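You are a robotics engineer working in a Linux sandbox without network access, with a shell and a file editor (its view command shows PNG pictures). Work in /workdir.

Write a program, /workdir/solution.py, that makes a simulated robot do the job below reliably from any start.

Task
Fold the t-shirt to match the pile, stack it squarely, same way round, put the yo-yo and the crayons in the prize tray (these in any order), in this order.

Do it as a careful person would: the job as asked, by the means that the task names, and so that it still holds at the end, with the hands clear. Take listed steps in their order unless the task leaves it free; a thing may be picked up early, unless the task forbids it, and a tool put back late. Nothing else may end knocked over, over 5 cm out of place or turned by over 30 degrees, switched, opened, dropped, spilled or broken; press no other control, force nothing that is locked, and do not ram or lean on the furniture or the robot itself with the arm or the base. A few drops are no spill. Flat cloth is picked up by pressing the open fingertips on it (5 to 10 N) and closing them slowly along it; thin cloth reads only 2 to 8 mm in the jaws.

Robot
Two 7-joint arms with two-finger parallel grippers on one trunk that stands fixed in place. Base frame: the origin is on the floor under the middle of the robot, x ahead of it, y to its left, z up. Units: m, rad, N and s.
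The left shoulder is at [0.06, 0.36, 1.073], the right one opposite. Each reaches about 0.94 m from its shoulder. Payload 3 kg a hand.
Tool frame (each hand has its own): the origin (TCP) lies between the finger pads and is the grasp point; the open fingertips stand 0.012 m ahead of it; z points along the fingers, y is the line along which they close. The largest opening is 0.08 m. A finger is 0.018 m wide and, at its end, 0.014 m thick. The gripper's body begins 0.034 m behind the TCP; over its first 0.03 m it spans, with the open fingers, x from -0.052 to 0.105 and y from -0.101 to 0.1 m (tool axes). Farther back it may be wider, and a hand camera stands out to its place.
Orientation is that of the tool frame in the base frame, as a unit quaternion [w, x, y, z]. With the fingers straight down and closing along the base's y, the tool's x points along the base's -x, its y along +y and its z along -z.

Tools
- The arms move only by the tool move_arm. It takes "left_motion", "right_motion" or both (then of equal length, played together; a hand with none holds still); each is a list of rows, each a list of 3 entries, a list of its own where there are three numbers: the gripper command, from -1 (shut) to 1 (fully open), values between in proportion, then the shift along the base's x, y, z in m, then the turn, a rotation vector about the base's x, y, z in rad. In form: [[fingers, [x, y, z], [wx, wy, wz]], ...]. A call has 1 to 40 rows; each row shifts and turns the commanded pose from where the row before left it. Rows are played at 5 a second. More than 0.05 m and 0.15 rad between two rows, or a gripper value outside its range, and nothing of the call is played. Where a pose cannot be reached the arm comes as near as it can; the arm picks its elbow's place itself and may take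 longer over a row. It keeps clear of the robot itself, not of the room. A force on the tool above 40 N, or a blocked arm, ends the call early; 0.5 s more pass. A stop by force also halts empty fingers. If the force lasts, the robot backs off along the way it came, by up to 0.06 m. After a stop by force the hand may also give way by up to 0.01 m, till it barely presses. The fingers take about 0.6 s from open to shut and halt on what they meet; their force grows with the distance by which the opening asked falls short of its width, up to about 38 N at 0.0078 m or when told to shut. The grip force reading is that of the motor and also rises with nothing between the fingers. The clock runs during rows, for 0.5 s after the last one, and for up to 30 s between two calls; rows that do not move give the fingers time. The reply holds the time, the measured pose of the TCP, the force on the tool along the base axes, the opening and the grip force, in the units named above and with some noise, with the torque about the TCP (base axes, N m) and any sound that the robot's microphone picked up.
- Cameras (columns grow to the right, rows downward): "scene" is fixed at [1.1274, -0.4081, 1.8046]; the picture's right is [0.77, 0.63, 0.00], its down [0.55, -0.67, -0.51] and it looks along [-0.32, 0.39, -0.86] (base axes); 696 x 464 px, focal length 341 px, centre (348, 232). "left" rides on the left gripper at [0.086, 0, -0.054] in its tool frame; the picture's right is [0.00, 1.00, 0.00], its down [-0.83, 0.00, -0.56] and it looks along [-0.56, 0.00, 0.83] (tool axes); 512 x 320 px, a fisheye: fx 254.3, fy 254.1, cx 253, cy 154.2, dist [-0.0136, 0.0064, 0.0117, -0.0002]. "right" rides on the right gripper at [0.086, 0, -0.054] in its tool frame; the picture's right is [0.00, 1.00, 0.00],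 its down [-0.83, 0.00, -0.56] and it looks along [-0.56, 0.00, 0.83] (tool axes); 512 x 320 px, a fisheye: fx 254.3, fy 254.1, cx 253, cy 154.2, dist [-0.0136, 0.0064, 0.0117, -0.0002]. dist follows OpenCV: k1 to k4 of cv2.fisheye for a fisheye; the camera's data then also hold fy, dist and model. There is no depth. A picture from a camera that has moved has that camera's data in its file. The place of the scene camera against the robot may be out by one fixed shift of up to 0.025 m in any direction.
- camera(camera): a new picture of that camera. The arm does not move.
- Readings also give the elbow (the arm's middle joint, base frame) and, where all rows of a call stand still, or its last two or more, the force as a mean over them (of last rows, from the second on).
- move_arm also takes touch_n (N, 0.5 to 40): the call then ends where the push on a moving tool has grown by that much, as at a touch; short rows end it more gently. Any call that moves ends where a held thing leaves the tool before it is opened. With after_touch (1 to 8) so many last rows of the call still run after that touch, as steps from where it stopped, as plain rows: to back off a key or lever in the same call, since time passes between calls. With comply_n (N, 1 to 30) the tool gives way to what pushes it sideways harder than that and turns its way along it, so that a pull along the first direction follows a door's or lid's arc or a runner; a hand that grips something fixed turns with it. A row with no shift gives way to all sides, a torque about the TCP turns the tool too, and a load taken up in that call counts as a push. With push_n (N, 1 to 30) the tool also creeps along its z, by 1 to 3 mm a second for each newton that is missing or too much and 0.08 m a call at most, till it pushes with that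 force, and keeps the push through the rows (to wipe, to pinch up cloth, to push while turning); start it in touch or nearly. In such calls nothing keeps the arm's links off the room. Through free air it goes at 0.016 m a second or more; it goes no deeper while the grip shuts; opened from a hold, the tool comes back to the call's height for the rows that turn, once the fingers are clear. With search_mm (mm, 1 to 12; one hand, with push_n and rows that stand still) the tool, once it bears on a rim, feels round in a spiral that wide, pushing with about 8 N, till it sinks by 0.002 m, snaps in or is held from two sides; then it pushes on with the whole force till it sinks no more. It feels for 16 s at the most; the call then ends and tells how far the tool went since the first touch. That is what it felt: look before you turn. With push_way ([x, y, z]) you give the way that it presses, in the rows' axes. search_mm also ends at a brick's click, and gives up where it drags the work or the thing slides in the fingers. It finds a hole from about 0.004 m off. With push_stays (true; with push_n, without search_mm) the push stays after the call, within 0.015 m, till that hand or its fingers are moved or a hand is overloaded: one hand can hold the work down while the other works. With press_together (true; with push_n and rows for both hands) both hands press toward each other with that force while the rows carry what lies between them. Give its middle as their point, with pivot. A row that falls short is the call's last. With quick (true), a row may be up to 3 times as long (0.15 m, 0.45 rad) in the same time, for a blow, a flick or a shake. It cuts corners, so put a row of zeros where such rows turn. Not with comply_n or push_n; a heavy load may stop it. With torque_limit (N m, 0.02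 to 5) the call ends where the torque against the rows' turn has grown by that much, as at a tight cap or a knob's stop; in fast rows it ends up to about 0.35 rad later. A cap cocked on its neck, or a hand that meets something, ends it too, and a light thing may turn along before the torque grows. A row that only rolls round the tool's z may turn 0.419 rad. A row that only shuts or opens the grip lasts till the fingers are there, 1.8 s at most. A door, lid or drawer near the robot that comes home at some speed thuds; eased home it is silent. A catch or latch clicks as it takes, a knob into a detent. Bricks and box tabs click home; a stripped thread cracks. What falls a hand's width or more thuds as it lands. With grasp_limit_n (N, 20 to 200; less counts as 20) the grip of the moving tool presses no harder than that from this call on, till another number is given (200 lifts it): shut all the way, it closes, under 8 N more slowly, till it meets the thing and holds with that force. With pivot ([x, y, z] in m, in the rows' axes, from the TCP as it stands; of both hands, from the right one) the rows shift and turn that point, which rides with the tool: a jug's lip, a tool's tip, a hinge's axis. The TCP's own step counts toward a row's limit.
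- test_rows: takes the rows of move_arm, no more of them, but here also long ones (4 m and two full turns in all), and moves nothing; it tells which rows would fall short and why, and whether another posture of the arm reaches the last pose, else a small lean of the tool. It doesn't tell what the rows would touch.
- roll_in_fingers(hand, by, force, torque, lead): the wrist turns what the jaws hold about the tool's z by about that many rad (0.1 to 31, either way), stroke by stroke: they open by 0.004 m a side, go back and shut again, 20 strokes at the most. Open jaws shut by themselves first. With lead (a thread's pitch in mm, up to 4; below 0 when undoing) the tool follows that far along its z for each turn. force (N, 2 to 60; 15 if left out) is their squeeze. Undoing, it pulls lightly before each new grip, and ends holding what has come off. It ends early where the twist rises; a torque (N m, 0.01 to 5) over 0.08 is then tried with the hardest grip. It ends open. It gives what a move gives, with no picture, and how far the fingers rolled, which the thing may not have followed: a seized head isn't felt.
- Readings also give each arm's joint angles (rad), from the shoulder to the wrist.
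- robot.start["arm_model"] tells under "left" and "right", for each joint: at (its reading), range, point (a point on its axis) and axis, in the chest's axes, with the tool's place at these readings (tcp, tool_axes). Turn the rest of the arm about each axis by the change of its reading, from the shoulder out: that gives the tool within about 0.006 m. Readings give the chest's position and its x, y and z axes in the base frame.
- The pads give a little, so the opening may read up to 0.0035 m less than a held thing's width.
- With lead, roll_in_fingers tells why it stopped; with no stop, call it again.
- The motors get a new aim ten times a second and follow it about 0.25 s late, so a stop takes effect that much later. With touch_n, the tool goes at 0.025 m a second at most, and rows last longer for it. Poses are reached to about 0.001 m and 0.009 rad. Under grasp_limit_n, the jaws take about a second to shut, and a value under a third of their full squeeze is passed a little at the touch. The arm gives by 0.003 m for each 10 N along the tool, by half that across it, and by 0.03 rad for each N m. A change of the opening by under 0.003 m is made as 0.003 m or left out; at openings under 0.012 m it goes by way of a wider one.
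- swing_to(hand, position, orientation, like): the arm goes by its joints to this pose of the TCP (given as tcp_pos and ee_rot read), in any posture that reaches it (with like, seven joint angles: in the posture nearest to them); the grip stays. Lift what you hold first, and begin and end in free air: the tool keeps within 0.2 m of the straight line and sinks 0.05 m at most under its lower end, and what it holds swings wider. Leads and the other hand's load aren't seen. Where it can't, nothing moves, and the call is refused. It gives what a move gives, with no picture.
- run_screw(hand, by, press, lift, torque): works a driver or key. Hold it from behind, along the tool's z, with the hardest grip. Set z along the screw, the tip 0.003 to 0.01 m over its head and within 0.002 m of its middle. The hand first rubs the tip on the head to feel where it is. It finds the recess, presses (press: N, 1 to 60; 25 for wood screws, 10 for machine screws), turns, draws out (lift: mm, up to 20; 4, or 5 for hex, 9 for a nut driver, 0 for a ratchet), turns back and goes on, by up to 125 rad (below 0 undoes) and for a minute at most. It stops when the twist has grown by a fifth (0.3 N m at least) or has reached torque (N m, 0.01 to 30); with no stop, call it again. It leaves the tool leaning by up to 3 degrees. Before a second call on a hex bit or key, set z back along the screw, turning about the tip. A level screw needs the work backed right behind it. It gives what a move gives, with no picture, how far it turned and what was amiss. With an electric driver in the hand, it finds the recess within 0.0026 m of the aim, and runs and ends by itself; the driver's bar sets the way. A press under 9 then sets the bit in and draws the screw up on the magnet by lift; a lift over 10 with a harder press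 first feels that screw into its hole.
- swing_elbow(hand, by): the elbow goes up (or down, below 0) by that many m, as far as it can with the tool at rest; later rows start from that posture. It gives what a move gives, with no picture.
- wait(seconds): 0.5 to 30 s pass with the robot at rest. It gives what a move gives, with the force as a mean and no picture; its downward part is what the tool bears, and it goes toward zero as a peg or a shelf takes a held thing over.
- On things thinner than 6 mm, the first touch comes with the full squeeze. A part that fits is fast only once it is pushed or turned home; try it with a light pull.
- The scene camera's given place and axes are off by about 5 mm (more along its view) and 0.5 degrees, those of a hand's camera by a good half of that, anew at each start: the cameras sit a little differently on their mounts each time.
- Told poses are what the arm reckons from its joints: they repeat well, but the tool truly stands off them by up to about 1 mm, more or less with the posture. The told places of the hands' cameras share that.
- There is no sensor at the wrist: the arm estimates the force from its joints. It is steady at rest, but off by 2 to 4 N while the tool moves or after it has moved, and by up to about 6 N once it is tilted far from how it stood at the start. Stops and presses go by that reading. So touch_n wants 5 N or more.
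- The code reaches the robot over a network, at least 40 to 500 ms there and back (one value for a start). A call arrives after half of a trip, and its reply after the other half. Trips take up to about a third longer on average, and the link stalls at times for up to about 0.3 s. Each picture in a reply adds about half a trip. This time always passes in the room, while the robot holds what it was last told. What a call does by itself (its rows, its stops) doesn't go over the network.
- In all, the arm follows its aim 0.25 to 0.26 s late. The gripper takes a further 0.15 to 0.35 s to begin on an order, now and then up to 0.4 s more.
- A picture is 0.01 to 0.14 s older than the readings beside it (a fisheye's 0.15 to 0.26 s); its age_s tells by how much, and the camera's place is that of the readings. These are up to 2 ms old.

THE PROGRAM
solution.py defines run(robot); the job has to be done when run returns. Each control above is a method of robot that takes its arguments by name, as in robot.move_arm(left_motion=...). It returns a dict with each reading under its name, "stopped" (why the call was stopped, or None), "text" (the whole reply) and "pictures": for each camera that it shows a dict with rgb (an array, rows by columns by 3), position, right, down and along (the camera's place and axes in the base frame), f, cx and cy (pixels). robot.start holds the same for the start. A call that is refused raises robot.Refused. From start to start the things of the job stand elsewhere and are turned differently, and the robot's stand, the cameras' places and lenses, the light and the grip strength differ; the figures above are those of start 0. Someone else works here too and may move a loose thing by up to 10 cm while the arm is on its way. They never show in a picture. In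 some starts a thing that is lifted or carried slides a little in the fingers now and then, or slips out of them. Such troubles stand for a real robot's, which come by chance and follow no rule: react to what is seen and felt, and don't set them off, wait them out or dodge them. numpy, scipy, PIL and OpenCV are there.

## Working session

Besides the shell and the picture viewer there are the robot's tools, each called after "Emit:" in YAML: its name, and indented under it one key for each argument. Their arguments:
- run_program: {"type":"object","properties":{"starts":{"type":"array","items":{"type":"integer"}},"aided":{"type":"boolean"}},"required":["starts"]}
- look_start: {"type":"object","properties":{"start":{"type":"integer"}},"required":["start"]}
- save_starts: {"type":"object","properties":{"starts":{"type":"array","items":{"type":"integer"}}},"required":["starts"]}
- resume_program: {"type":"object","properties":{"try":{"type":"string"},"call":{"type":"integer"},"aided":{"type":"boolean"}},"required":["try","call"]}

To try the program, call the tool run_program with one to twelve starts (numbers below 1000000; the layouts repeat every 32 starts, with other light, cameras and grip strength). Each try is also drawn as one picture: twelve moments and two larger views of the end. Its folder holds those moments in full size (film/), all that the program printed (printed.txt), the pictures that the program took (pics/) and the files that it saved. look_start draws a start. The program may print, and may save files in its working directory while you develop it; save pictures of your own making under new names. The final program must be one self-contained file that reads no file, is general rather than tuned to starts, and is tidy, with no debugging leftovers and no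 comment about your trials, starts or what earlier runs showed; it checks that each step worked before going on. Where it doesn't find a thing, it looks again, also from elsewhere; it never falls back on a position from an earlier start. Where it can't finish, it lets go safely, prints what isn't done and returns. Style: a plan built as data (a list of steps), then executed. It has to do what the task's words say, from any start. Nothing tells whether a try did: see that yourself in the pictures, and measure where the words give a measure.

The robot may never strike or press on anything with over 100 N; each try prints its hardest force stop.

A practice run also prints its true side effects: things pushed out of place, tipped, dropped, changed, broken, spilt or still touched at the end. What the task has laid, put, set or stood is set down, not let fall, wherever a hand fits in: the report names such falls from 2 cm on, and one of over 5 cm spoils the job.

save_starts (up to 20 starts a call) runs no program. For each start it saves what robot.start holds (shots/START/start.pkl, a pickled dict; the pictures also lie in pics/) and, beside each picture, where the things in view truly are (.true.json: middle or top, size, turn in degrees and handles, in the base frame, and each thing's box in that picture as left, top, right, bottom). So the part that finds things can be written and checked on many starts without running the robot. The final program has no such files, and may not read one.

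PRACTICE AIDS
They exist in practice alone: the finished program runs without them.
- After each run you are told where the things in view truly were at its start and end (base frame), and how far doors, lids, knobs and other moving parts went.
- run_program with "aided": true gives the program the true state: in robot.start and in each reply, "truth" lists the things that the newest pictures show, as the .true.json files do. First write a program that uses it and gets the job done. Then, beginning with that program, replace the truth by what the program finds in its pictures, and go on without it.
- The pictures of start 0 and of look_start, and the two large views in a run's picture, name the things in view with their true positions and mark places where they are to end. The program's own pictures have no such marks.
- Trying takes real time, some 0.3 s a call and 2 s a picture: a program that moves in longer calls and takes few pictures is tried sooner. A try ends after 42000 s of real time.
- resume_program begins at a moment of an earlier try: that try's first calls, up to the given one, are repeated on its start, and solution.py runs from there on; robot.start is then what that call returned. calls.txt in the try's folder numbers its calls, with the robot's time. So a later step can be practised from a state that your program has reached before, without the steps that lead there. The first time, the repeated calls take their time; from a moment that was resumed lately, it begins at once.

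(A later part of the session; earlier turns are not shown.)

```bash
cd /workdir && cat src/e_work.py
```

```text
# ---------------------------------------------------------------- looking and handling

PINCH_GAP, PINCH_HEIGHT, PINCH_FORCE = 0.035, FINGERTIP + 0.0011, 25
HELD_WIDTH = 0.0008
SWING_ROWS = 6
# A lift, per waypoint: its share of the way across and of the way up.
LIFT = np.array([[0, 0], [0.02, 0.25], [0.2, 0.65], [0.45, 0.9], [0.7, 1.0]])
STRAIGHT_LIFT = np.array([[0, 0], [0, 0.5], [0, 0.95], [0.3, 1.0], [0.65, 1.0]])
# A lay keeps the hanging cloth slanting, so that its lower edge trails. Per waypoint: the way still to go and the
# height, each as a share of the hanging length plus a distance.
LAY = np.array([[1.0, 0.035, 1.0, 0.03], [0.74, 0.012, 0.87, 0.012], [0.37, 0.012, 0.58, 0.012],
                [0.09, 0.012, 0.24, 0.014], [0.0, 0.006, 0.0, 0.045], [0.0, 0.0, 0.0, 0.022]])


@dataclass
class Grip:
    """The line along which a hand's jaws close, and its route from there as rows of [x, y, height, turn]."""
    closing: np.ndarray
    route: np.ndarray


def fingertip_drop(tilt):
    """How far the lowest edge of the fingertips is below the tool's centre."""
    return FINGERTIP * np.cos(tilt) + 0.007 * abs(np.sin(tilt))


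def descent(hanging, under_hand):
    """A lay's waypoints as (way to go, height), given the length of all that hangs and of the part under this hand."""
    heights = LAY[:, 2] * hanging + LAY[:, 3]
    to_go, marks = (LAY[:, ::2] * under_hand + LAY[:, 1::2])[::-1].T
    return np.c_[np.interp(heights, marks, to_go) + np.maximum(heights - marks[-1], 0), heights]


def lay_routes(places, goals, descents, direction, turn=None, base=0.0, lift=LIFT):
    """Routes that lift the cloth till it hangs free and lay it out in the given direction, trailing behind the hands."""
    places, goals = np.array(places), np.array(goals)
    if turn is None:
        turn = wrap(bearing(goals[0] - goals[1]) - bearing(places[0] - places[1]))
    lays = np.array([[np.r_[goal - direction * back, base + up, turn] for back, up in waypoints]
                     for goal, waypoints in zip(goals, descents)])
    before, after, low = places.mean(0), lays[:, 0, :2].mean(0), PINCH_HEIGHT

    def lifted(place, top, across, up):
        offset = (1 - across) * (place - before) + across * turned(top[:2] - after, -turn)
        return np.r_[before + across * (after - before) + turned(offset, across * turn), low + up * (top[2] - low), across * turn]
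    return [np.array([*(lifted(place, lay[0], *shares) for shares in lift), *lay]) for place, lay in zip(places, lays)]


class Worker:
    def __init__(self, robot):
        self.arms, self.table = Arms(robot), None
        self.home = self.berth = self.half_width = None
        self.first_corner = self.shirt = self.strip = self.on_pile = None

    # ---- looking

    def look(self, target, distance, hand=None):
        """A picture from above the target. Unless a hand is named, the nearer one looks and the other makes room."""
        target = at_height(target, self.table.z)
        goals = {}
        if hand is None:
            hand = 'left' if target[1] > 0 else 'right'
            goals[OTHER[hand]] = ASIDE[OTHER[hand]]
        goals[hand] = viewing_pose(hand, target, distance)
        self.arms.gap[hand] = WIDE_OPEN
        self.arms.travel(goals, self.table.z + 0.14)
        for raised in goals:
            self.arms.untwist(raised)
        return self.arms.picture(hand)

    def survey(self):
        self.arms.travel(LOOKOUT, 1.15)
        pictures = [self.arms.picture(hand) for hand in SIDE]
        z = height_where_views_agree(pictures, 'table', np.arange(0.55, 0.95, 0.005), GRID[::4, ::4])
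        self.table = Table(pictures, z)
        extent = Box.around(GRID[self.table.top]).facing(0)
        for ahead, aside in ((0.1, 0.22), (-0.15, 0.3), (0.25, 0.1)):
            for side in SIDE.values():
                pictures.append(self.look(extent.place(extent.size * [ahead, aside * side]), 0.6))
            self.table = Table(pictures, z)
            missing = {'shirt', 'pile', *HEIGHT} - set(self.table.things)
            log('survey', z, self.table.things)  #dbg
            if not missing:
                return
        raise Trouble('not found: ' + ', '.join(sorted(missing)))

    def feel_height(self, place, guess):
        """Touches down with shut fingers and returns the height of what they met."""
        hand = max(SIDE, key=lambda h: reach_to_spare(h, place, UPRIGHT_REACH))
        above = pose_at(hand, at_height(place, guess + FINGERTIP + 0.03), bearing(place - SHOULDER[hand][:2]), level=True)
        self.arms.travel({**ASIDE, hand: above}, guess + 0.14)
        if not self.arms.touch_down(hand, 0.1):
            raise Trouble('felt nothing to touch')
        pose = self.arms.pose(hand)
        self.arms.move({hand: above})
        return pose[2] - fingertip_drop(length(pose[4:]))

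    def feel_table(self):
        places = GRID[::8, ::8].reshape(-1, 2)
        spare = np.max([reach_to_spare(hand, places, UPRIGHT_REACH) for hand in SIDE], 0)
        room = np.minimum(self.table.room(places), self.table.things['shirt'].outside(places))
        self.table.z = self.feel_height(places[np.minimum(spare, room).argmax()], self.table.z)
        log('table z', self.table.z)  #dbg

    def shirt_in(self, picture, expected=None):
        table = self.table
        view = picture.from_above(table.z + 0.004)
        eye = picture.position
        toward_eye = (eye[:2] - GRID) * table.pile_height / (eye[2] - table.z)
        pile = np.minimum(*(table.things['pile'].outside(places) for places in (GRID, GRID + toward_eye))) < 0.012
        region = (table.from_edge > -0.05) & ~pile
        found = things_in(view, 'cloth', region)
        if not found:
            return None
        shirt = Shirt(found[0], view, ~view['seen'] | ~region, expected)
        table.things['shirt'] = Box.around(shirt.outline)
        draw(self, picture, shirt)  #dbg
        return shirt

    def see_shirt(self, expected=None, height=0.6):
        target = self.table.things['shirt'].centre
        for distance in (height, 0.6, 0.6):
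            shirt = self.shirt_in(self.look(target, distance), expected)
            off_centre = length(self.table.things['shirt'].centre - target)
            if shirt and (off_centre < 0.15 if shirt.true_edge.all() else off_centre < 0.03 and distance >= 0.6):
                break
            target = self.table.things['shirt'].centre if shirt else GRID[self.table.top].mean(0)
        if not shirt:
            raise Trouble('the shirt is not in sight')
        return shirt

    # ---- handling cloth

    def postures(self, hand, grip):
        """Each way in which a hand could follow its route, as (cost, poses, room taken)."""
        free, closing = self.arms.gap[hand] > 0, grip.closing
        if not free:
            closing = way(self.arms.pose(hand)[3] + np.pi / 2)
        choices = [(abs(skew) * (1 if free else 0.3), yaw, tilt) for skew in angles_about(0, 1.5, 0.37) for tilt in (0, 0.4, -0.4, -0.7)
                   for yaw in yaws_for(hand, grip.route[0], turned(closing, skew)) if free or abs(yaw - self.arms.pose(hand)[3]) < 1.6]
        for cost, yaw, tilt in choices:
            path = np.array([pose_at(hand, [x, y, self.table.z + z], yaw + turn, tilt * way(yaw + turn), free and i == 0)
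                             for i, (x, y, z, turn) in enumerate(grip.route)])
            twist, slope = np.abs(path[:, 3] - middle_yaw(hand, path)).max(), abs(tool_axes(path[-1])[2, 1])
            cost += 0.1 * twist + 20 * max(0, twist - YAW_PLAY) + 0.5 * length(path[0, 4:]) + 0.1 * abs(tilt) + slope
            cost += 150 * overstretch(hand, path[:, :3], path[:, 4:]).max()
            DBG and log('     ', hand, round(yaw, 2), tilt, round(twist, 2), overstretch(hand, path[:, :3], path[:, 4:]).max(), [self.table.clash(pose, PINCH_GAP) for pose in path[[0, -1]]], cost)  #dbg
            path[0, 2] += fingertip_drop(length(path[0, 4:])) - FINGERTIP
            path[-1, 2] += max(0.026 * slope, 0.1 * slope - 0.02)
            cost += 100 * (free * self.table.clash(path[0], PINCH_GAP) + self.table.clash(path[-1], PINCH_GAP))
            yield cost, path, hand_balls(path)

    def plan_paths(self, options, most_cost=2.5):
        """The poses for the best of the options (each a grip for one hand or both) that the arms can carry out."""
        plans = []
        for grips in options:
            for picks in product(*([p for p in self.postures(hand, grip) if p[0] < most_cost] for hand, grip in grips.items())):
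                costs, paths, balls = zip(*picks)
                paths, cost = dict(zip(grips, paths)), sum(costs)
                if len(picks) == 2:
                    crossed = (paths['right'] - paths['left'])[:, 1].max()
                    cost += 12 * crowding(*balls) + 20 * max(0, crossed - 0.07)
                plans.append((cost, paths))
                plans[-1] += (costs,)  #dbg
        plans.sort(key=lambda plan: plan[0])
        log('   path cost', [(round(p[0], 2), *np.round(p[2], 2).tolist()) for p in plans[:1]]); plans = [p[:2] for p in plans]  #dbg
        for cost, paths in plans[:30]:
            if cost < 6 and self.arms.shortfall(paths) < 0.004:
                return paths
        raise Trouble('the cloth is out of reach')

    def pinch(self, paths, gap=PINCH_GAP, thickness=HELD_WIDTH, step=0.009):
        """The free hands press their open fingertips on the cloth where their paths begin, and shut them.

        A hand that catches less than the thickness tries again, with its path moved a step toward the middle."""
        arms = self.arms
        hands = [hand for hand in paths if arms.gap[hand]]
        idle = {hand: pose for hand, pose in ASIDE.items() if hand not in paths}
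        arms.gap.update(dict.fromkeys(hands, gap))
        for retries in (2, 1, 0):
            arms.travel({**idle, **{hand: shifted(hand, paths[hand][0], [0, 0, 0.05]) for hand in hands}}, self.table.z + 0.14)
            arms.move({hand: paths[hand][0] for hand in hands}, speed=0.05, ease=2)
            arms.jaws(hands, 0, grasp_limit_n=PINCH_FORCE)
            hands = [hand for hand in hands if arms.width(hand) < thickness]
            if not (hands and retries):
                break
            arms.jaws(hands, gap + 0.008)
            for hand in hands:
                middle = self.table.things['shirt'].centre if idle else paths[OTHER[hand]][:, :2]
                paths[hand][:, :3] += at_height(step * unit(middle - paths[hand][:, :2]), -0.0004)
        self.check_held(paths)

    def check_held(self, hands):
        for hand in hands:
            if self.arms.width(hand) < HELD_WIDTH:
                raise Trouble(f'the {hand} hand holds no cloth')

    def let_go(self, hands, stroke=(0, 0)):
        """Opens the jaws a little and strokes the pinched pleat over as they leave."""
        self.arms.jaws(hands, max(map(self.arms.width, hands)) + 0.02)
        poses = {hand: self.arms.pose(hand) for hand in hands}
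        self.arms.move({hand: [shifted(hand, pose, at_height(stroke, up)) for up in (0.006, 0.05)]
                        for hand, pose in poses.items()}, speed=0.12)

    def lift_and_lay(self, paths, taut=False, speed=0.22):
        arms, top = self.arms, len(LIFT)
        arms.move({hand: path[1:top + 1] for hand, path in paths.items()}, speed, SWING_ROWS)
        self.check_held(paths)
        if taut:
            stretch = self.pull_taut()
            paths = {hand: [shifted(hand, pose, stretch[hand]) for pose in path] for hand, path in paths.items()}
        snap(self)  #dbg
        arms.move({hand: path[top + 1:] for hand, path in paths.items()}, speed, SWING_ROWS - 1)
        self.check_held(paths)

    def pull_taut(self):
        """The hands draw apart till they feel the cloth between them. Returns the shifts that leave it just straight."""
        poses = {hand: self.arms.pose(hand) for hand in SIDE}
        outward = {hand: side * at_height(unit((poses['left'] - poses['right'])[:2]), 0) for hand, side in SIDE.items()}
        self.arms.move({hand: shifted(hand, poses[hand], 0.02 * outward[hand]) for hand in SIDE}, speed=0.01, touch_n=5)
        log('   taut', [round(length((self.arms.pose(h) - poses[h])[:3]), 4) for h in SIDE])  #dbg
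        return {hand: (self.arms.pose(hand) - poses[hand])[:3] - 0.003 * outward[hand] for hand in SIDE}


def snap(w):  #dbg
    p = w.arms.robot.camera(camera='scene')['pictures']['scene']; w.arms.calls += 1; w.arms.shots += 1; cv2.imwrite('s%03d.png' % w.arms.shots, p['rgb'][..., ::-1])  #dbg
def draw(w, picture, shirt=None, marks=(), z=0.004, centre=None, size=(300, 240), tag=''):  #dbg
    im = cv2.remap(np.ascontiguousarray(picture.rgb[..., ::-1]), *picture.pixels(at_height(GRID, w.table.z + z)), cv2.INTER_LINEAR)  #dbg
    px = lambda p: tuple(np.rint((p - ORIGIN) / CELL).astype(int)[::-1].tolist())  #dbg
    if shirt:  #dbg
        centre = w.table.things['shirt'].centre; tag += ' %.2f' % shirt.merit(shirt.neck, shirt.angle)  #dbg
        for p, g in list(zip(shirt.place(PATTERN), shirt.gaps))[::2]: cv2.circle(im, px(p), 0, (255, 0, 0) if g < 0.018 else (0, 0, 255), -1)  #dbg
    for p in marks: cv2.circle(im, px(p), 0, (255, 255, 255), -1)  #dbg
    im = cv2.getRectSubPix(im, size, tuple(map(float, px(centre))))[::-1, ::-1].copy()  #dbg
    cv2.putText(im, tag, (2, size[1] - 4), 0, 0.4, (0, 255, 255), 1); cv2.imwrite('o%03d.png' % w.arms.shots, im)  #dbg
```

```bash
cd /workdir && cat src/f_fold.py
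```

```text
# ---------------------------------------------------------------- spreading and folding the shirt

INSET = 0.018
# Folding a side under, per waypoint: how far inward and how high the hands go, and their share of the way to the fold line.
SLEEVE_TUCK = np.array([[0, 0, 0], [0.015, 0.06, 0.3], [0.08, 0.145, 0.7], [0.19, 0.178, 1],
                        [0.125, 0.138, 1], [0.095, 0.072, 1], [-0.016, 0.022, 1]])
SIDE_TUCK = np.array([[0, 0, 0], [0.015, 0.06, 0.4], [0.06, 0.11, 0.8], [0.13, 0.115, 1], [-0.016, 0.022, 1]])


def shoulder_point(y):
    """The pattern's place just inside the shoulder seam at that distance from the middle line."""
    return np.array([np.interp(abs(y), *np.array([NECK_SIDE, SHOULDER_END]).T[::-1]) - INSET, y])


class Folder(Worker):
    def table_axis(self):
        return Box.around(GRID[self.table.top]).facing(np.pi / 2).angle

    def draw_out(self, shirt):
        """Lifts the heap by a corner and lays it out long, to the right. The hand keeps hold; returns it and its way."""
        def promise(corner):
            """The shirt's own corners stick out far and are about square; those on the near side are seen best."""
            spare = min(0, max(reach_to_spare(hand, corner.grip) for hand in SIDE), self.table.room(corner.grip) + 0.02)
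            offset = corner.place - shirt.middle
            known = self.first_corner is not None and length(corner.place - self.first_corner) < 0.06
            return length(offset) - 0.1 * offset[0] - 0.15 * abs(corner.sharpness - 0.7) + 10 * spare + 0.1 * known
        corner = max(shirt.corners, key=promise)
        hand = 'right' if reach_to_spare('right', corner.grip) > min(0.02, reach_to_spare('left', corner.grip)) else 'left'
        hanging = length(SLEEVE - HEM * [1, -1]) - 0.01
        cloth = covering(np.array([[0.03, 0], [-0.3, 0.1], [-hanging, 0.08], [-hanging, -0.08], [-0.3, -0.1]]))
        holds = [(hand, [0, 0], LEANING_REACH), (hand, [-hanging - 0.035, 0], UPRIGHT_REACH), ('right', [0, 0], LEANING_REACH),
                 ('left', [0.08 - hanging, 0.08], UPRIGHT_REACH), ('left', [0.08 - hanging, -0.08], UPRIGHT_REACH)]
        misfit, goal, heading = self.table.best_site(cloth, holds, angles_about(self.table_axis() + np.pi, 0.6), shirt.middle)
        log('draw_out', hand, corner.grip, misfit, goal, heading)  #dbg
        twist = wrap(heading - bearing(corner.pointing)) + np.pi / 2
        route, = lay_routes([corner.grip], [goal], [descent(hanging, hanging)], way(heading), wrap(twist))
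        paths = self.plan_paths([{hand: Grip(turned(corner.pointing, np.pi / 2), route[:-1])}])
        self.pinch(paths, 0.045)
        self.lift_and_lay(paths)
        self.first_corner, self.table.things['shirt'].centre = goal, goal - way(heading) * hanging / 2
        return hand, way(heading)

    def plan_spread(self, places, closings, near, sleeve_hand, trail):
        """Plans to lay the shirt out between a sleeve's tip and the opposite corner of the hem.

        It trails away from the robot (1) or toward it (-1)."""
        span, hanging = places['left'] - places['right'], 0.37
        ends = {hand: np.array([0, side * (length(span) - 0.01) / 2]) for hand, side in SIDE.items()}
        cloth = covering(np.array([[-0.02, 0.28], [-0.02, -0.28], [0.35, -0.1], [0.33, 0.03], [0.2, 0.22]]) * [trail, SIDE[sleeve_hand]])
        holds = [(hand, end + [trail * back, 0], reach) for hand, end in ends.items()
                 for back, reach in ((0, LEANING_REACH), (hanging + 0.035, RAISED_REACH))]
        misfit, origin, angle = self.table.best_site(cloth, holds, angles_about(self.table_axis() - np.pi / 2, 0.6), near)
        log('spread', length(span), misfit, origin, angle)  #dbg
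        routes = lay_routes([places[hand] for hand in SIDE], origin + turned(list(ends.values()), angle), [descent(hanging, hanging)] * 2, -trail * way(angle))
        return {hand: Grip(closings[hand], route) for hand, route in zip(SIDE, routes)}

    def open_out(self, shirt):
        """Takes a corner and then the one that hangs lowest from it, and lays the shirt out between the two.

        The first corner belongs in the right hand. If that cannot reach it, the left one brings it over."""
        hand, direction = self.draw_out(shirt)
        held = self.arms.pose(hand)[:2]
        if hand == 'left':
            self.let_go([hand], 0.02 * direction)
            shirt = self.see_shirt()
            held = max(shirt.corners, key=lambda c: c.place @ direction).grip
        elif not (shirt := self.shirt_in(self.look(held - 0.42 * direction, 0.45, 'left'))):
            raise Trouble('the shirt is not in sight')
        corner = max(shirt.corners, key=lambda c: length(c.place - held) + 0.15 * c.sharpness)
        closings = {'right': turned(direction, np.pi / 2), 'left': turned(corner.pointing, np.pi / 2)}
        self.lay(self.plan_spread({'right': held, 'left': corner.grip}, closings, shirt.middle, 'right', -1))

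    def lay_site(self, hands, points, near, ignore=()):
        """Where to lay the shirt that the hands hold by two points of one side, the first at the shoulder.

        They have to reach its other side as well, and both have to reach its waist."""
        side, half = np.sign(points[0][1]), self.half_width
        cloth = covering(PATTERN[::9])
        cloth[:, 1] = side * np.minimum(side * cloth[:, 1], np.interp(cloth[:, 0], (HEM[0], 0), (HEM[1], half)))
        holds = []
        for hand, point, waist_reach in zip(hands, points, (NEAR_HAND_REACH, FAR_HAND_REACH)):
            holds += [(hand, point, UPRIGHT_REACH), (hand, [point[0], -side * half], LEANING_REACH),
                      (hand, [point[0], -side * (SLEEVE[1] + 0.035)], RAISED_REACH), (hand, [WAIST, SIDE[hand] * 0.08], waist_reach)]
        angles = angles_about(self.table_axis() + np.pi * (hands[0] == 'right'), 0.9)
        strip = np.clip(PATTERN[::9], [-1, -half], [1, half])
        return self.table.best_site(cloth, holds, angles, near, ignore, self.berth and (self.berth, strip))

    def lay(self, grips):
        paths = self.plan_paths([grips])
        middle_line = np.mean([grip.route[len(LIFT):, :2] for grip in grips.values()], 0)
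        self.pinch(paths)
        self.lift_and_lay(paths, taut=True)
        self.let_go(paths, 0.02 * unit(middle_line[-1] - middle_line[0]))
        self.table.things['shirt'].centre = middle_line.mean(0)

    def plan_flat(self, shirt, side):
        """Plans to take a shoulder and the hem's corner below it and lay the shirt flat, face up."""
        points = np.array([shoulder_point(side * (self.half_width + 0.01)), (HEM + [0.015, -0.015]) * [1, side]])
        cloth = GRID[shirt.blob]
        away = length(cloth - shirt.place((HEM + [-0.03, 0.03]) * [1, side]))
        if away.min() > 0.14 or shirt.flatness(points[0], 0.045) < 0.5:
            return None
        places = np.array([shirt.inside(shirt.spot(points[0])), cloth[away < away.min() + 0.032].mean(0)])
        doubt = away.min() - 0.1 * shirt.flatness(SLEEVE * [1, side], 0.1)
        if not shirt.face_up:
            points, side = points * [1, -1], -side
        points[1] = points[0] + unit(points[1] - points[0]) * length(places[1] - places[0])
        above_middle = np.abs(points[:, 1]) - PINCH_GAP / 2
        descents = [descent(above + SLEEVE[1], above + edge[1]) for above, edge in zip(above_middle, (SLEEVE, HEM))]
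        plans = []
        for hands in (('left', 'right'), ('right', 'left')):
            awkward = sum(10 * max(0, -reach_to_spare(hand, place)) for hand, place in zip(hands, places))
            awkward += 10 * max(0, SIDE[hands[0]] * (places[1] - places[0])[1] - 0.05)
            if awkward < 0.5:
                misfit, neck, angle = self.lay_site(hands, points, shirt.middle)
                direction = turned([0, side], angle)
                routes = lay_routes(places, neck + turned(points, angle) - direction * PINCH_GAP / 2, descents, direction)
                grips = {hand: Grip(way(shirt.angle + np.pi / 2), route) for hand, route in zip(hands, routes)}
                plans.append((misfit + awkward + doubt, grips))
                log('plan_lay', hands, misfit, neck, wrap(angle), direction)  #dbg
        return min(plans, key=lambda plan: plan[0], default=None)

    def plan_diagonal(self, shirt, side):
        """Plans to take a sleeve's tip and the opposite corner of the hem, and to lay the shirt with its chest up."""
        corners = [shirt.corner_at(SLEEVE * [1, side], 0.07), shirt.corner_at(HEM * [1, -side], 0.06)]
        if not all(corners):
            return None
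        sleeve_hand = 'left' if corners[0].place[1] > corners[1].place[1] else 'right'
        corners = dict(zip((sleeve_hand, OTHER[sleeve_hand]), corners))
        spare = min(reach_to_spare(hand, corner.grip) for hand, corner in corners.items())
        beyond = (shirt.neck - corners['left'].place) @ turned(corners['right'].place - corners['left'].place, np.pi / 2)
        places = {hand: corner.grip for hand, corner in corners.items()}
        closings = {hand: turned(corner.pointing, np.pi / 2) for hand, corner in corners.items()}
        return -spare, self.plan_spread(places, closings, shirt.middle, sleeve_hand, 1 if (beyond > 0) == shirt.face_up else -1)

    def fold_line(self, side):
        """The two ends of a side's fold in the pattern. It runs in a little, so that the hem ends up hidden."""
        return np.array([shoulder_point(side * self.half_width), [HEM[0] + INSET, side * (self.half_width - X.taper)]])

    def lies_flat(self, shirt):
        ends = np.array([self.fold_line(side) for side in (1, -1)])
        spare = max(min(reach_to_spare(hand, shirt.place(ends[:, 0])).min(), reach_to_spare(OTHER[hand], shirt.place(ends[:, 1])).min())
                    for hand in SIDE)
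        log('   flat?', shirt.face_up, spare, shirt.flatness(HEM * [1, 0], 0.11), shirt.flatness(0 * HEM, 0.1), [shirt.flatness(SLEEVE * [1, side], 0.1) for side in (1, -1)])  #dbg
        return (shirt.recognised and shirt.print_shows() and spare > 0 and shirt.flatness(HEM * [1, 0], 0.11) > 0.75
                and shirt.flatness(np.zeros(2), 0.1) > 0.7)

    def lay_by(self, planner, shirt):
        """Lays the shirt out anew, from the side that suits best. Returns whether there was one."""
        plans = [plan for side in (1, -1) if (plan := planner(shirt, side)) and plan[0] < 0.8]
        if plans:
            log('DO', planner.__name__)  #dbg
            self.lay(min(plans, key=lambda plan: plan[0])[1])
        return bool(plans)

    def lay_flat(self):
        half_done, self.shirt, turn_over = self.shirt, None, False
        if half_done:
            self.lay_by(self.plan_flat, half_done)
        for _ in range(7):
            shirt = self.see_shirt()
            if self.lies_flat(shirt):
                self.shirt = shirt
                return
            turn_over = shirt.recognised and not (shirt.face_up or turn_over)
            planners = (self.plan_diagonal, self.plan_flat) if turn_over else (self.plan_flat, self.plan_diagonal)
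            if not (shirt.recognised and any(self.lay_by(planner, shirt) for planner in planners)):
                self.open_out(shirt)
        raise Trouble('the shirt does not lie flat')

    def fold_under(self, shirt, side, narrower=0.0):
        """Lifts one side by its fold line till the rest of it hangs, and lays it back so that this trails underneath."""
        line, outward = self.fold_line(side), turned([0, side], shirt.angle)
        line[:, 1] -= side * narrower
        outline = turned(shirt.outline - shirt.neck, -shirt.angle)
        hem = outline[outline[:, 0] < HEM[0] + 0.04]
        gathered = np.clip(HEM[1] - (side * hem[:, 1]).max(), 0, 0.03)
        at_hem = hem[length(hem - [HEM[0] - 0.02, line[1, 1] - side * gathered / 2]).argmin()] + [INSET, 0]
        places = [shirt.inside(shirt.spot(line[0])), shirt.inside(shirt.place(at_hem))]
        line[:, 0] = turned(places - shirt.neck, -shirt.angle)[:, 0]
        sleeve_out = (side * outline[:, 1]).max() > HEM[1] + 0.025
        back, up, share = (SLEEVE_TUCK if sleeve_out else SIDE_TUCK).T
        if sleeve_out: back, up = back * np.where(back > 0.15, X.back, 1), np.minimum(up, X.top)
        grips = []
        for place, goal, end in zip(places, shirt.place(line) - 0.012 * outward, (1, -1)):
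            taut = 0.01 * end * np.minimum(up / 0.07, 1) * share
            track = place + np.outer(share, goal - place) - np.outer(back, outward) + np.outer(taut, way(shirt.angle))
            grips.append(Grip(outward, np.c_[track, np.maximum(up, PINCH_HEIGHT), 0 * up]))
        log('fold_under', side, sleeve_out, gathered, turned(places - shirt.neck, -shirt.angle).ravel())  #dbg
        paths = self.plan_paths([dict(zip(SIDE, grips)), dict(zip(SIDE, grips[::-1]))])
        self.pinch(paths)
        top = up.argmax() + 1
        for part in (slice(1, top), slice(top, None)):
            self.arms.move({hand: path[part] for hand, path in paths.items()}, speed=0.16, ease=3)
            self.check_held(paths)
            part.start == 1 and snap(self)  #dbg
        self.let_go(paths, 0.02 * outward)

    def see_strip(self, angle):
        """Looks at the shirt with its sides folded in. Returns its outline in the axes of its box."""
        shirt = self.shirt = self.see_shirt(height=0.45)
        box = Box.around(shirt.outline).facing(angle)
        x, y = box.local(shirt.outline).T
        sides = [(np.abs(x + 0.01) < 0.3 * box.size[0]) & (y * side > 0) for side in (1, -1)]
        self.strip = Box.around(shirt.outline, box.angle + np.mean([np.polyfit(x[edge], y[edge], 1)[0] for edge in sides]))
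        aside = self.strip.local(shirt.letters.mean(0))[1] if shirt.face_up else 0
        shirt.adopt(self.strip.place([self.strip.size[0] / 2 - 2 * NECK_SIDE[0], aside]), self.strip.angle)
        return self.strip.local(shirt.outline)

    def fold_sides(self):
        """Folds both sides under, first the one whose sleeve is tucked in already."""
        shirt, self.shirt = self.shirt, None
        first = X.order * min((1, -1), key=lambda side: shirt.flatness(SLEEVE * [1, side], 0.1))
        self.fold_under(shirt, first)
        shirt = self.see_shirt((shirt.neck, shirt.angle), 0.55)
        if not shirt.recognised:
            raise Trouble('the shirt has lost its shape')
        x, y = turned(shirt.outline - shirt.neck, -shirt.angle).T
        excess = np.max(first * y[np.abs(x - WAIST) < 0.02]) - self.half_width + X.taper / 2
        log('   excess', excess)  #dbg
        self.fold_under(shirt, -first, np.clip(excess / 2, -0.008, 0.008))
        x, y = self.see_strip(shirt.angle).T
        edges = np.abs(y[np.abs(x + 0.02) < 0.18])
        log('   strip', self.strip, 'widths', [np.ptp(np.r_[0, y[np.abs(x - k) < 0.01]]).round(3) for k in (-0.2, -0.1, 0, 0.1, 0.18)], 'print', self.strip.local(self.shirt.neck), edges.min().round(3), edges.max().round(3))  #dbg
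        if (not self.shirt.face_up or abs(self.strip.local(self.shirt.neck)[1]) > 0.018 or self.strip.size[0] < -HEM[0] - 0.01
                or np.abs(edges - self.half_width).max() > 0.024):
            raise Trouble('the sides are not folded evenly')
```

```bash
cd /workdir && cat src/g_stack.py src/i_plan.py
```

```text
# ---------------------------------------------------------------- the pile

# The waist is pinched well inside its edges and through every layer, or the hanging flaps would swing open.
WAIST_INSET, WAIST_GAP, ALL_LAYERS = 0.04, 0.055, 0.0051
HALF_HANGING = NECK_SIDE[0] - WAIST - WAIST_GAP / 2 + 0.01
STRIP_LENGTH = 0.475
FOLD_HOLD = np.array([-0.097, 0.06])
ROLL = np.array([0, 1, 1, 1, 1, 1, 1, 0.8, 0.3, 0, 0])
GYRATION = 0.088
FOLDED_THICKNESS = 0.035
BARE_TILTS, COVERED_TILTS = (0, -0.15, -0.3), (0.5, 0.4)


class Stacker(Folder):
    def cloth_on_pile(self, height):
        """The outline and the print of what lies at that height where the pile is."""
        last = self.table.things['pile']
        centre, clear_of_strip = last.centre, self.strip.outside(GRID) > 0 if self.strip else True
        for distance, margin in ((0.42, 0.075), (0.47, 0.045), (0.55, 0.18)):
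            picture = self.look(centre, distance)
            view = picture.from_above(self.table.z + height)
            draw(self, picture, None, along_edges(last.corners(), 0.008), height, last.centre, (180, 144))  #dbg
            for blob in things_in(view, 'cloth', (last.outside(GRID) < (margin if self.home else 0.18)) & clear_of_strip)[:1]:
                centre = GRID[blob].mean(0)
                if wholly_seen(hull(blob), view) and (not self.home or 0.75 < blob.sum() * CELL ** 2 / last.size.prod() < 1.3):
                    return outline_of(blob), lettering(blob, view)
        raise Trouble('the pile is not as it should be')

    def see_pile(self):
        """Looks at the pile from above. The angle of its box is the way from the print to the collar."""
        outline, letters = self.cloth_on_pile(0.75 * self.table.pile_height)
        pile, last = Box.around(outline), self.table.things['pile']
        if self.home and np.abs(pile.facing(last.angle).size - self.home.size).max() > 0.025:
            raise Trouble('the pile has lost its shape')
        if self.home:
            pile = pile.facing(last.angle)
        elif len(letters) * CELL ** 2 > 0.4 * PRINT_AREA:
            pile = pile.facing(pile.angle + np.pi / 2 * pile.local(letters).std(0).argmin())
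            pile = pile.facing(pile.angle + np.pi * (pile.local(letters)[:, 0].mean() > 0))
        else:
            raise Trouble('the print on the pile does not show')
        self.table.things['pile'] = pile
        log('pile', self.table.things['pile'])  #dbg
        return self.table.things['pile']

    def measure_pile(self):
        table = self.table
        near_corner = max(table.things['pile'].corners(0.05), key=lambda corner: max(reach_to_spare(hand, corner) for hand in SIDE))
        table.pile_height = self.feel_height(near_corner, table.z + 0.06) - table.z
        self.home = self.see_pile()
        self.half_width = self.home.size[1] / 2 + X.half
        self.berth = next(self.berths(), None)
        log('berth', self.berth)  #dbg

    def berths(self, strip=None):
        """Where one push could take the pile for both hands to lay the shirt on it, the best first."""
        pile, found, ignore = self.table.things['pile'], [], ['pile'] if strip else ['pile', *TOYS]
        shifts = 0.02 * np.array(list(product(range(-25, 26), repeat=2)))
        skews, centres = wrap(bearing(shifts) - pile.angle, np.pi / 2), pile.centre + shifts
        for turn in angles_about(0, 0.75):
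            outline = centres[:, None] + turned(along_edges(pile.corners(), 0.05) - pile.centre, turn)
            room = self.table.room(outline, ignore)
            fits = (np.minimum(room, strip.outside(outline) - 0.005) if strip else room).min(1) > 0.01
            fits &= (np.maximum(np.abs(skews), np.abs(skews - turn)) < 0.45) & (abs(turn) <= 3 * length(shifts))
            fits |= ~shifts.any(1) & (turn == 0)
            costs = length(shifts) + 0.1 * abs(turn) + 0.1 * shifts.any(1)
            for hand, side in SIDE.items():
                laid, raised = (centres + turned(FOLD_HOLD * [1, side] + [back, 0], pile.angle + turn) for back in (0, HALF_HANGING + 0.035))
                spare = np.minimum(reach_to_spare(hand, laid, STACKING_REACH), reach_to_spare(hand, raised, RAISED_REACH))
                costs += 4 * np.maximum(0.04 - spare, 0) + 2 * np.maximum(-reach_to_spare(hand, laid, (0.3, 1)), 0)
                fits &= spare > 0
            found += [(costs[i], Box(centres[i], pile.size, pile.angle + turn)) for i in np.flatnonzero(fits)]
        for cost, berth in sorted(found, key=lambda item: item[0])[:150]:
            berth = pile if np.array_equal(berth.centre, pile.centre) else berth
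            berth.cost = cost
            if berth is pile or (self.plan_push(pile, berth, BARE_TILTS, ignore) and self.plan_push(berth, self.home, COVERED_TILTS, ignore)):
                yield berth

    def plan_push(self, pile, goal, tilts, ignore=('pile',)):
        """A hand and its poses for pushing the pile by its lowest shirt. A tilt keeps the hand off what lies on top."""
        shift, turn = goal.centre - pile.centre, wrap(goal.angle - pile.angle)
        face = pile.facing(bearing(shift) - turn / 2)
        skew = wrap(bearing(shift) - turn / 2 - face.angle)
        aside = np.clip(-face.size[0] / 2 * np.tan(skew) - GYRATION ** 2 * turn / max(length(shift), 0.01), -0.045, 0.045)

        def pose(yaw, tilt, share, off=0.0, up=0.0):
            angle = face.angle + share * turn
            place = pile.centre + share * shift + turned([-face.size[0] / 2 - 0.009 - FINGERTIP * np.sin(tilt) - off, aside], angle)
            return np.r_[place, self.table.z + 0.004 + fingertip_drop(tilt) + up, yaw + share * turn, tilt * way(angle)]
        stations = [(0, 0.025, 0.08), (0, 0.025), *zip(np.linspace(0, 1, 5)), (1, 0.025), (1, 0.025, 0.08)]
        hands = [(hand, yaw) for hand in sorted(SIDE, key=lambda hand: -SIDE[hand] * pile.centre[1])
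                 for yaw in yaws_for(hand, pile.centre + shift / 2, way(face.angle + np.pi / 2))]
        for camera_high, tilt, (hand, yaw) in product((True, False), tilts, hands):
            if camera_high != ((np.cos(yaw - face.angle) < 0) == (tilt > 0)):
                continue
            path = np.array([pose(yaw, tilt, *station) for station in stations])
            if not (overstretch(hand, path[:, :3], path[:, 4:]).max() > 0.01 or np.abs(path[:, 3] - middle_yaw(hand, path)).max() > YAW_PLAY
                    or any(self.table.clash(station, WIDE_OPEN, ignore) for station in path)):
                return hand, path
        return None

    def push_pile(self, goal, tilts):
        hand, path = self.plan_push(self.table.things['pile'], goal, tilts) or (None, None)
        if not hand or self.arms.shortfall({hand: path}) > 0.004:
            raise Trouble('the pile is out of reach')
        log('push', hand, path[2], path[-3])  #dbg
        self.arms.gap[hand] = WIDE_OPEN
        self.arms.travel({**ASIDE, hand: path[0]}, self.table.z + 0.16)
        stuck = self.arms.move({hand: path[1:-2]}, speed=0.025, touch_n=18)
        self.arms.move({hand: self.arms.pose(hand) + path[-2:] - path[-3]}, speed=0.1)
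        if stuck:
            raise Trouble('the pile does not slide')
        self.table.things['pile'] = goal

    def plan_stacking(self, pile, shift=np.zeros(2)):
        """Plans to pinch both sides of the strip halfway between collar and hem, and to lay it on the pile."""
        x, y = self.strip.local(self.shirt.outline).T
        hem, collar = np.median(x[(x < 0) & (np.abs(y) < 0.07)]), x.max()
        over_the_edge = max(0, STRIP_LENGTH - (collar - hem)) * -np.sign(self.strip.local(pile.centre)[0])
        waist = (hem + collar + over_the_edge) / 2 + X.waist
        edges = [np.median(y[(np.abs(x - waist) < 0.02) & (y * side > 0)]) - side * X.inset for side in SIDE.values()]
        hold = np.array([FOLD_HOLD[0], np.ptp(edges) / 2 + 0.004])
        routes = lay_routes(self.strip.place([[waist, edge] for edge in edges]) + shift, pile.place([hold, hold * [1, -1]]),
                            [descent(HALF_HANGING, HALF_HANGING)] * 2, -way(pile.angle),
                            base=self.table.pile_height + 0.006, lift=STRAIGHT_LIFT)
        paths = self.plan_paths([{hand: Grip(way(self.strip.angle), route) for hand, route in zip(SIDE, routes)}], 1.4)
        inward = {hand: unit((paths[OTHER[hand]] - paths[hand])[:, :2]) * X.roll * ROLL[:, None] for hand in SIDE}
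        for hand, path in paths.items():
            path[1:] = [pose_at(hand, pose[:3], pose[3], pose[4:] + lean) for pose, lean in zip(path[1:], inward[hand][1:])]
        return paths

    def choose_berth(self):
        """The best berth that the arms can serve, and how far the strip has to give way to it along its length."""
        strip = self.strip
        away = -np.sign(strip.local(self.table.things['pile'].centre)[0]) * way(strip.angle)
        options = [(berth.cost + distance + 0.06 * bool(distance), berth, distance * away) for distance in (0, 0.04, 0.08, 0.12)
                   for berth in islice(self.berths(Box(strip.centre + distance * away, strip.size, strip.angle)), 0, 21, 10)]
        for _, berth, shift in sorted(options, key=lambda option: option[0]):
            with suppress(Trouble):
                self.plan_stacking(berth, shift)
                log('berth', berth, shift, [round(o[0], 2) for o in options])  #dbg
                return berth, shift
        raise Trouble('there is no room for the pile where both hands reach')

    def drag_strip(self, shift):
        strip = self.strip
        end = strip.centre + unit(shift) * (strip.size[0] / 2 - 0.035)
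        route = [np.r_[end + share * (shift + 0.01 * unit(shift)), up, 0] for share, up in ((0, PINCH_HEIGHT), (0, 0.022), (1, 0.022))]
        paths = self.plan_paths([{hand: Grip(shift, np.array(route))} for hand in SIDE])
        self.pinch(paths)
        self.arms.move({hand: path[1:] for hand, path in paths.items()}, speed=0.06)
        self.let_go(paths, 0.01 * unit(shift))
        self.table.things['shirt'].centre = strip.centre + shift / 2
        self.see_strip(strip.angle)

    def fetch_pile(self):
        berth, shift = self.choose_berth()
        if shift.any():
            self.drag_strip(shift)
        if berth is not self.table.things['pile']:
            self.push_pile(berth, BARE_TILTS)
        self.plan_stacking(self.see_pile())

    def stack(self):
        """Lifts the strip by its waist, so that it folds in half, and lays it on the pile."""
        pile, angle = self.table.things['pile'], self.strip.angle
        self.see_strip(angle)
        paths = self.plan_stacking(pile)
        self.shirt = self.strip = None
        self.pinch(paths, X.gap, ALL_LAYERS, -0.003)
        self.lift_and_lay(paths, speed=X.speed)
        self.let_go(paths, -0.02 * way(pile.angle))
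        self.on_pile, self.table.pile_topping = Box(np.zeros(2), pile.size, 0), FOLDED_THICKNESS

    def see_stacked(self):
        """The stacked shirt's outline, its print and the box round its body, in the pile's axes."""
        pile = self.table.things['pile']
        outline, letters = map(pile.local, self.cloth_on_pile(self.table.pile_height + FOLDED_THICKNESS / 2))
        x, y = (outline - outline.mean(0)).T
        sides = [(np.abs(x) < 0.07) & (y * side > 0) for side in (1, -1)]
        return outline, letters, Box.around(outline, np.mean([np.polyfit(x[edge], y[edge], 1)[0] for edge in sides]))

    def check_stack(self):
        pile = self.table.things['pile']
        outline, letters, self.on_pile = self.see_stacked()
        x, y = self.on_pile.local(outline).T
        sticking_out = max(np.max(y * side) - np.median(side * y[(np.abs(x) < 0.08) & (y * side > 0)]) for side in (1, -1))
        off_edges = np.abs(np.abs([outline.min(0), outline.max(0)]) - pile.size / 2).max()
        off_middle = abs(self.on_pile.local(letters.mean(0))[1]) if len(letters) else np.inf
        log('final', pile.size, outline.min(0), outline.max(0), 'size', self.on_pile.size, 'out/edge/mid/turn', np.array([sticking_out, off_edges, off_middle, self.on_pile.angle]), 'widths', np.array([np.ptp(y[np.abs(x - k) < 0.008]) for k in (-0.08, 0, 0.07)])); snap(self)  #dbg
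        if X.redo and max(sticking_out / 0.015, off_edges / 0.023, off_middle / 0.02, np.abs(self.on_pile.size - pile.size).max() / 0.027) > X.redo.pop(0):
            raise Trouble('the shirt does not lie neatly')

    def unstack(self):
        """Takes the shirt off the pile by its shoulders and lays it out on the table."""
        pile, points = self.table.things['pile'], np.array([shoulder_point(side * 0.085) for side in SIDE.values()])
        _, neck, angle = self.lay_site(('right', 'left'), self.fold_line(-1), pile.centre)
        hanging, self.table.pile_topping = points[0, 0] - HEM[0], 0
        routes = lay_routes(pile.place(self.on_pile.place(points + [self.on_pile.size[0] / 2 - 0.02, 0])), neck + turned(points, angle),
                            [descent(hanging, hanging)] * 2, way(angle))
        for route in routes:
            route[0, 2] += self.table.pile_height + 0.006
        paths = self.plan_paths([{hand: Grip(way(pile.angle), route) for hand, route in zip(SIDE, routes)}])
        self.pinch(paths)
        self.on_pile, self.table.things['shirt'].centre = None, neck + WAIST * way(angle)
        self.lift_and_lay(paths)
        self.let_go(paths, 0.02 * way(angle))
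        self.see_strip(angle)

    def find_pile_again(self):
        """Updates the pile's place: by the shirt on it, if that hides it."""
        if not self.on_pile:
            return self.see_pile()
        last, seen = self.table.things['pile'], self.see_stacked()[2]
        angle = last.angle + seen.angle - self.on_pile.angle
        self.table.things['pile'] = Box(last.place(seen.centre) - turned(self.on_pile.centre, angle), last.size, angle)
        log('final', self.table.things['pile'].centre - self.home.centre, angle - self.home.angle, 'size', seen.size); snap(self)  #dbg
        return self.table.things['pile']

    def return_pile(self):
        for allowed in (0.015, 0.03, 0.04):
            if not self.home or length(self.table.things['pile'].centre - self.home.centre) < allowed:
                return
            self.push_pile(self.home, COVERED_TILTS)
            self.find_pile_again()
        raise Trouble('the pile is not back in its place')


# ---------------------------------------------------------------- the plan

@dataclass
class Step:
    """After a failure, mend runs and the plan goes on from so many steps back. When the tries are used up, the job
    goes on if the step is not vital; otherwise only the steps that tidy up are still taken."""
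    aim: str
    action: Callable
    tries: int = 3
    back: int = 0
    mend: Callable = None
    vital: bool = True
    tidies: bool = False


PLAN = [
    Step('find the things on the table', Job.survey, tries=2),
    Step('feel the height of the table', Job.feel_table),
    Step('measure the pile', Job.measure_pile),
    Step('move the toys out of the way', Job.clear_work_area, tries=5, vital=False),
    Step('lay the shirt flat', Job.lay_flat, tries=4),
    Step('fold its sides under', Job.fold_sides, tries=4, back=1),
    Step('slide the pile to where both hands reach it', Job.fetch_pile, mend=Job.see_pile),
    Step('fold the shirt in half onto the pile', Job.stack, back=3),
    Step('see that it lies neatly', Job.check_stack, tries=4, back=4, mend=Job.unstack, vital=False),
    Step('slide the pile back', Job.return_pile, mend=Job.find_pile_again, vital=False, tidies=True),
    *(Step(f'put the {toy} in the tray', partial(Job.put_in_tray, name=toy), tries=6, vital=False) for toy in TOYS),
    Step('see that both toys lie in the tray', Job.check_tray, tries=2, back=2, vital=False),
    Step('take the hands away', Job.withdraw, tidies=True),
]


def attempt(job, action):
    """Returns whether the action worked. If not, the hands have let go."""
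    try:
        action(job)
        return True
    except (Trouble, job.arms.robot.Refused) as trouble:
        print('Trouble:', trouble)
        log('trouble', trouble)  #dbg
        with suppress(Trouble, job.arms.robot.Refused):
            job.back_off()
        return False


def run(robot):
    job, failures, undone = Job(robot), Counter(), []
    setup(job)  #dbg
    index, given_up = 0, False
    while index < len(PLAN):
        step = PLAN[index]
        log('STEP', step.aim)  #dbg
        if given_up and not step.tidies:
            undone.append(step.aim)
        elif not attempt(job, step.action):
            failures[index] += 1
            if failures[index] < step.tries:
                if not step.mend or attempt(job, step.mend) or not job.on_pile:
                    index -= step.back
                continue
            undone.append(step.aim)
            given_up = given_up or step.vital
        index += 1
    print('Not done: ' + '; '.join(undone) if undone else 'All done.')
```

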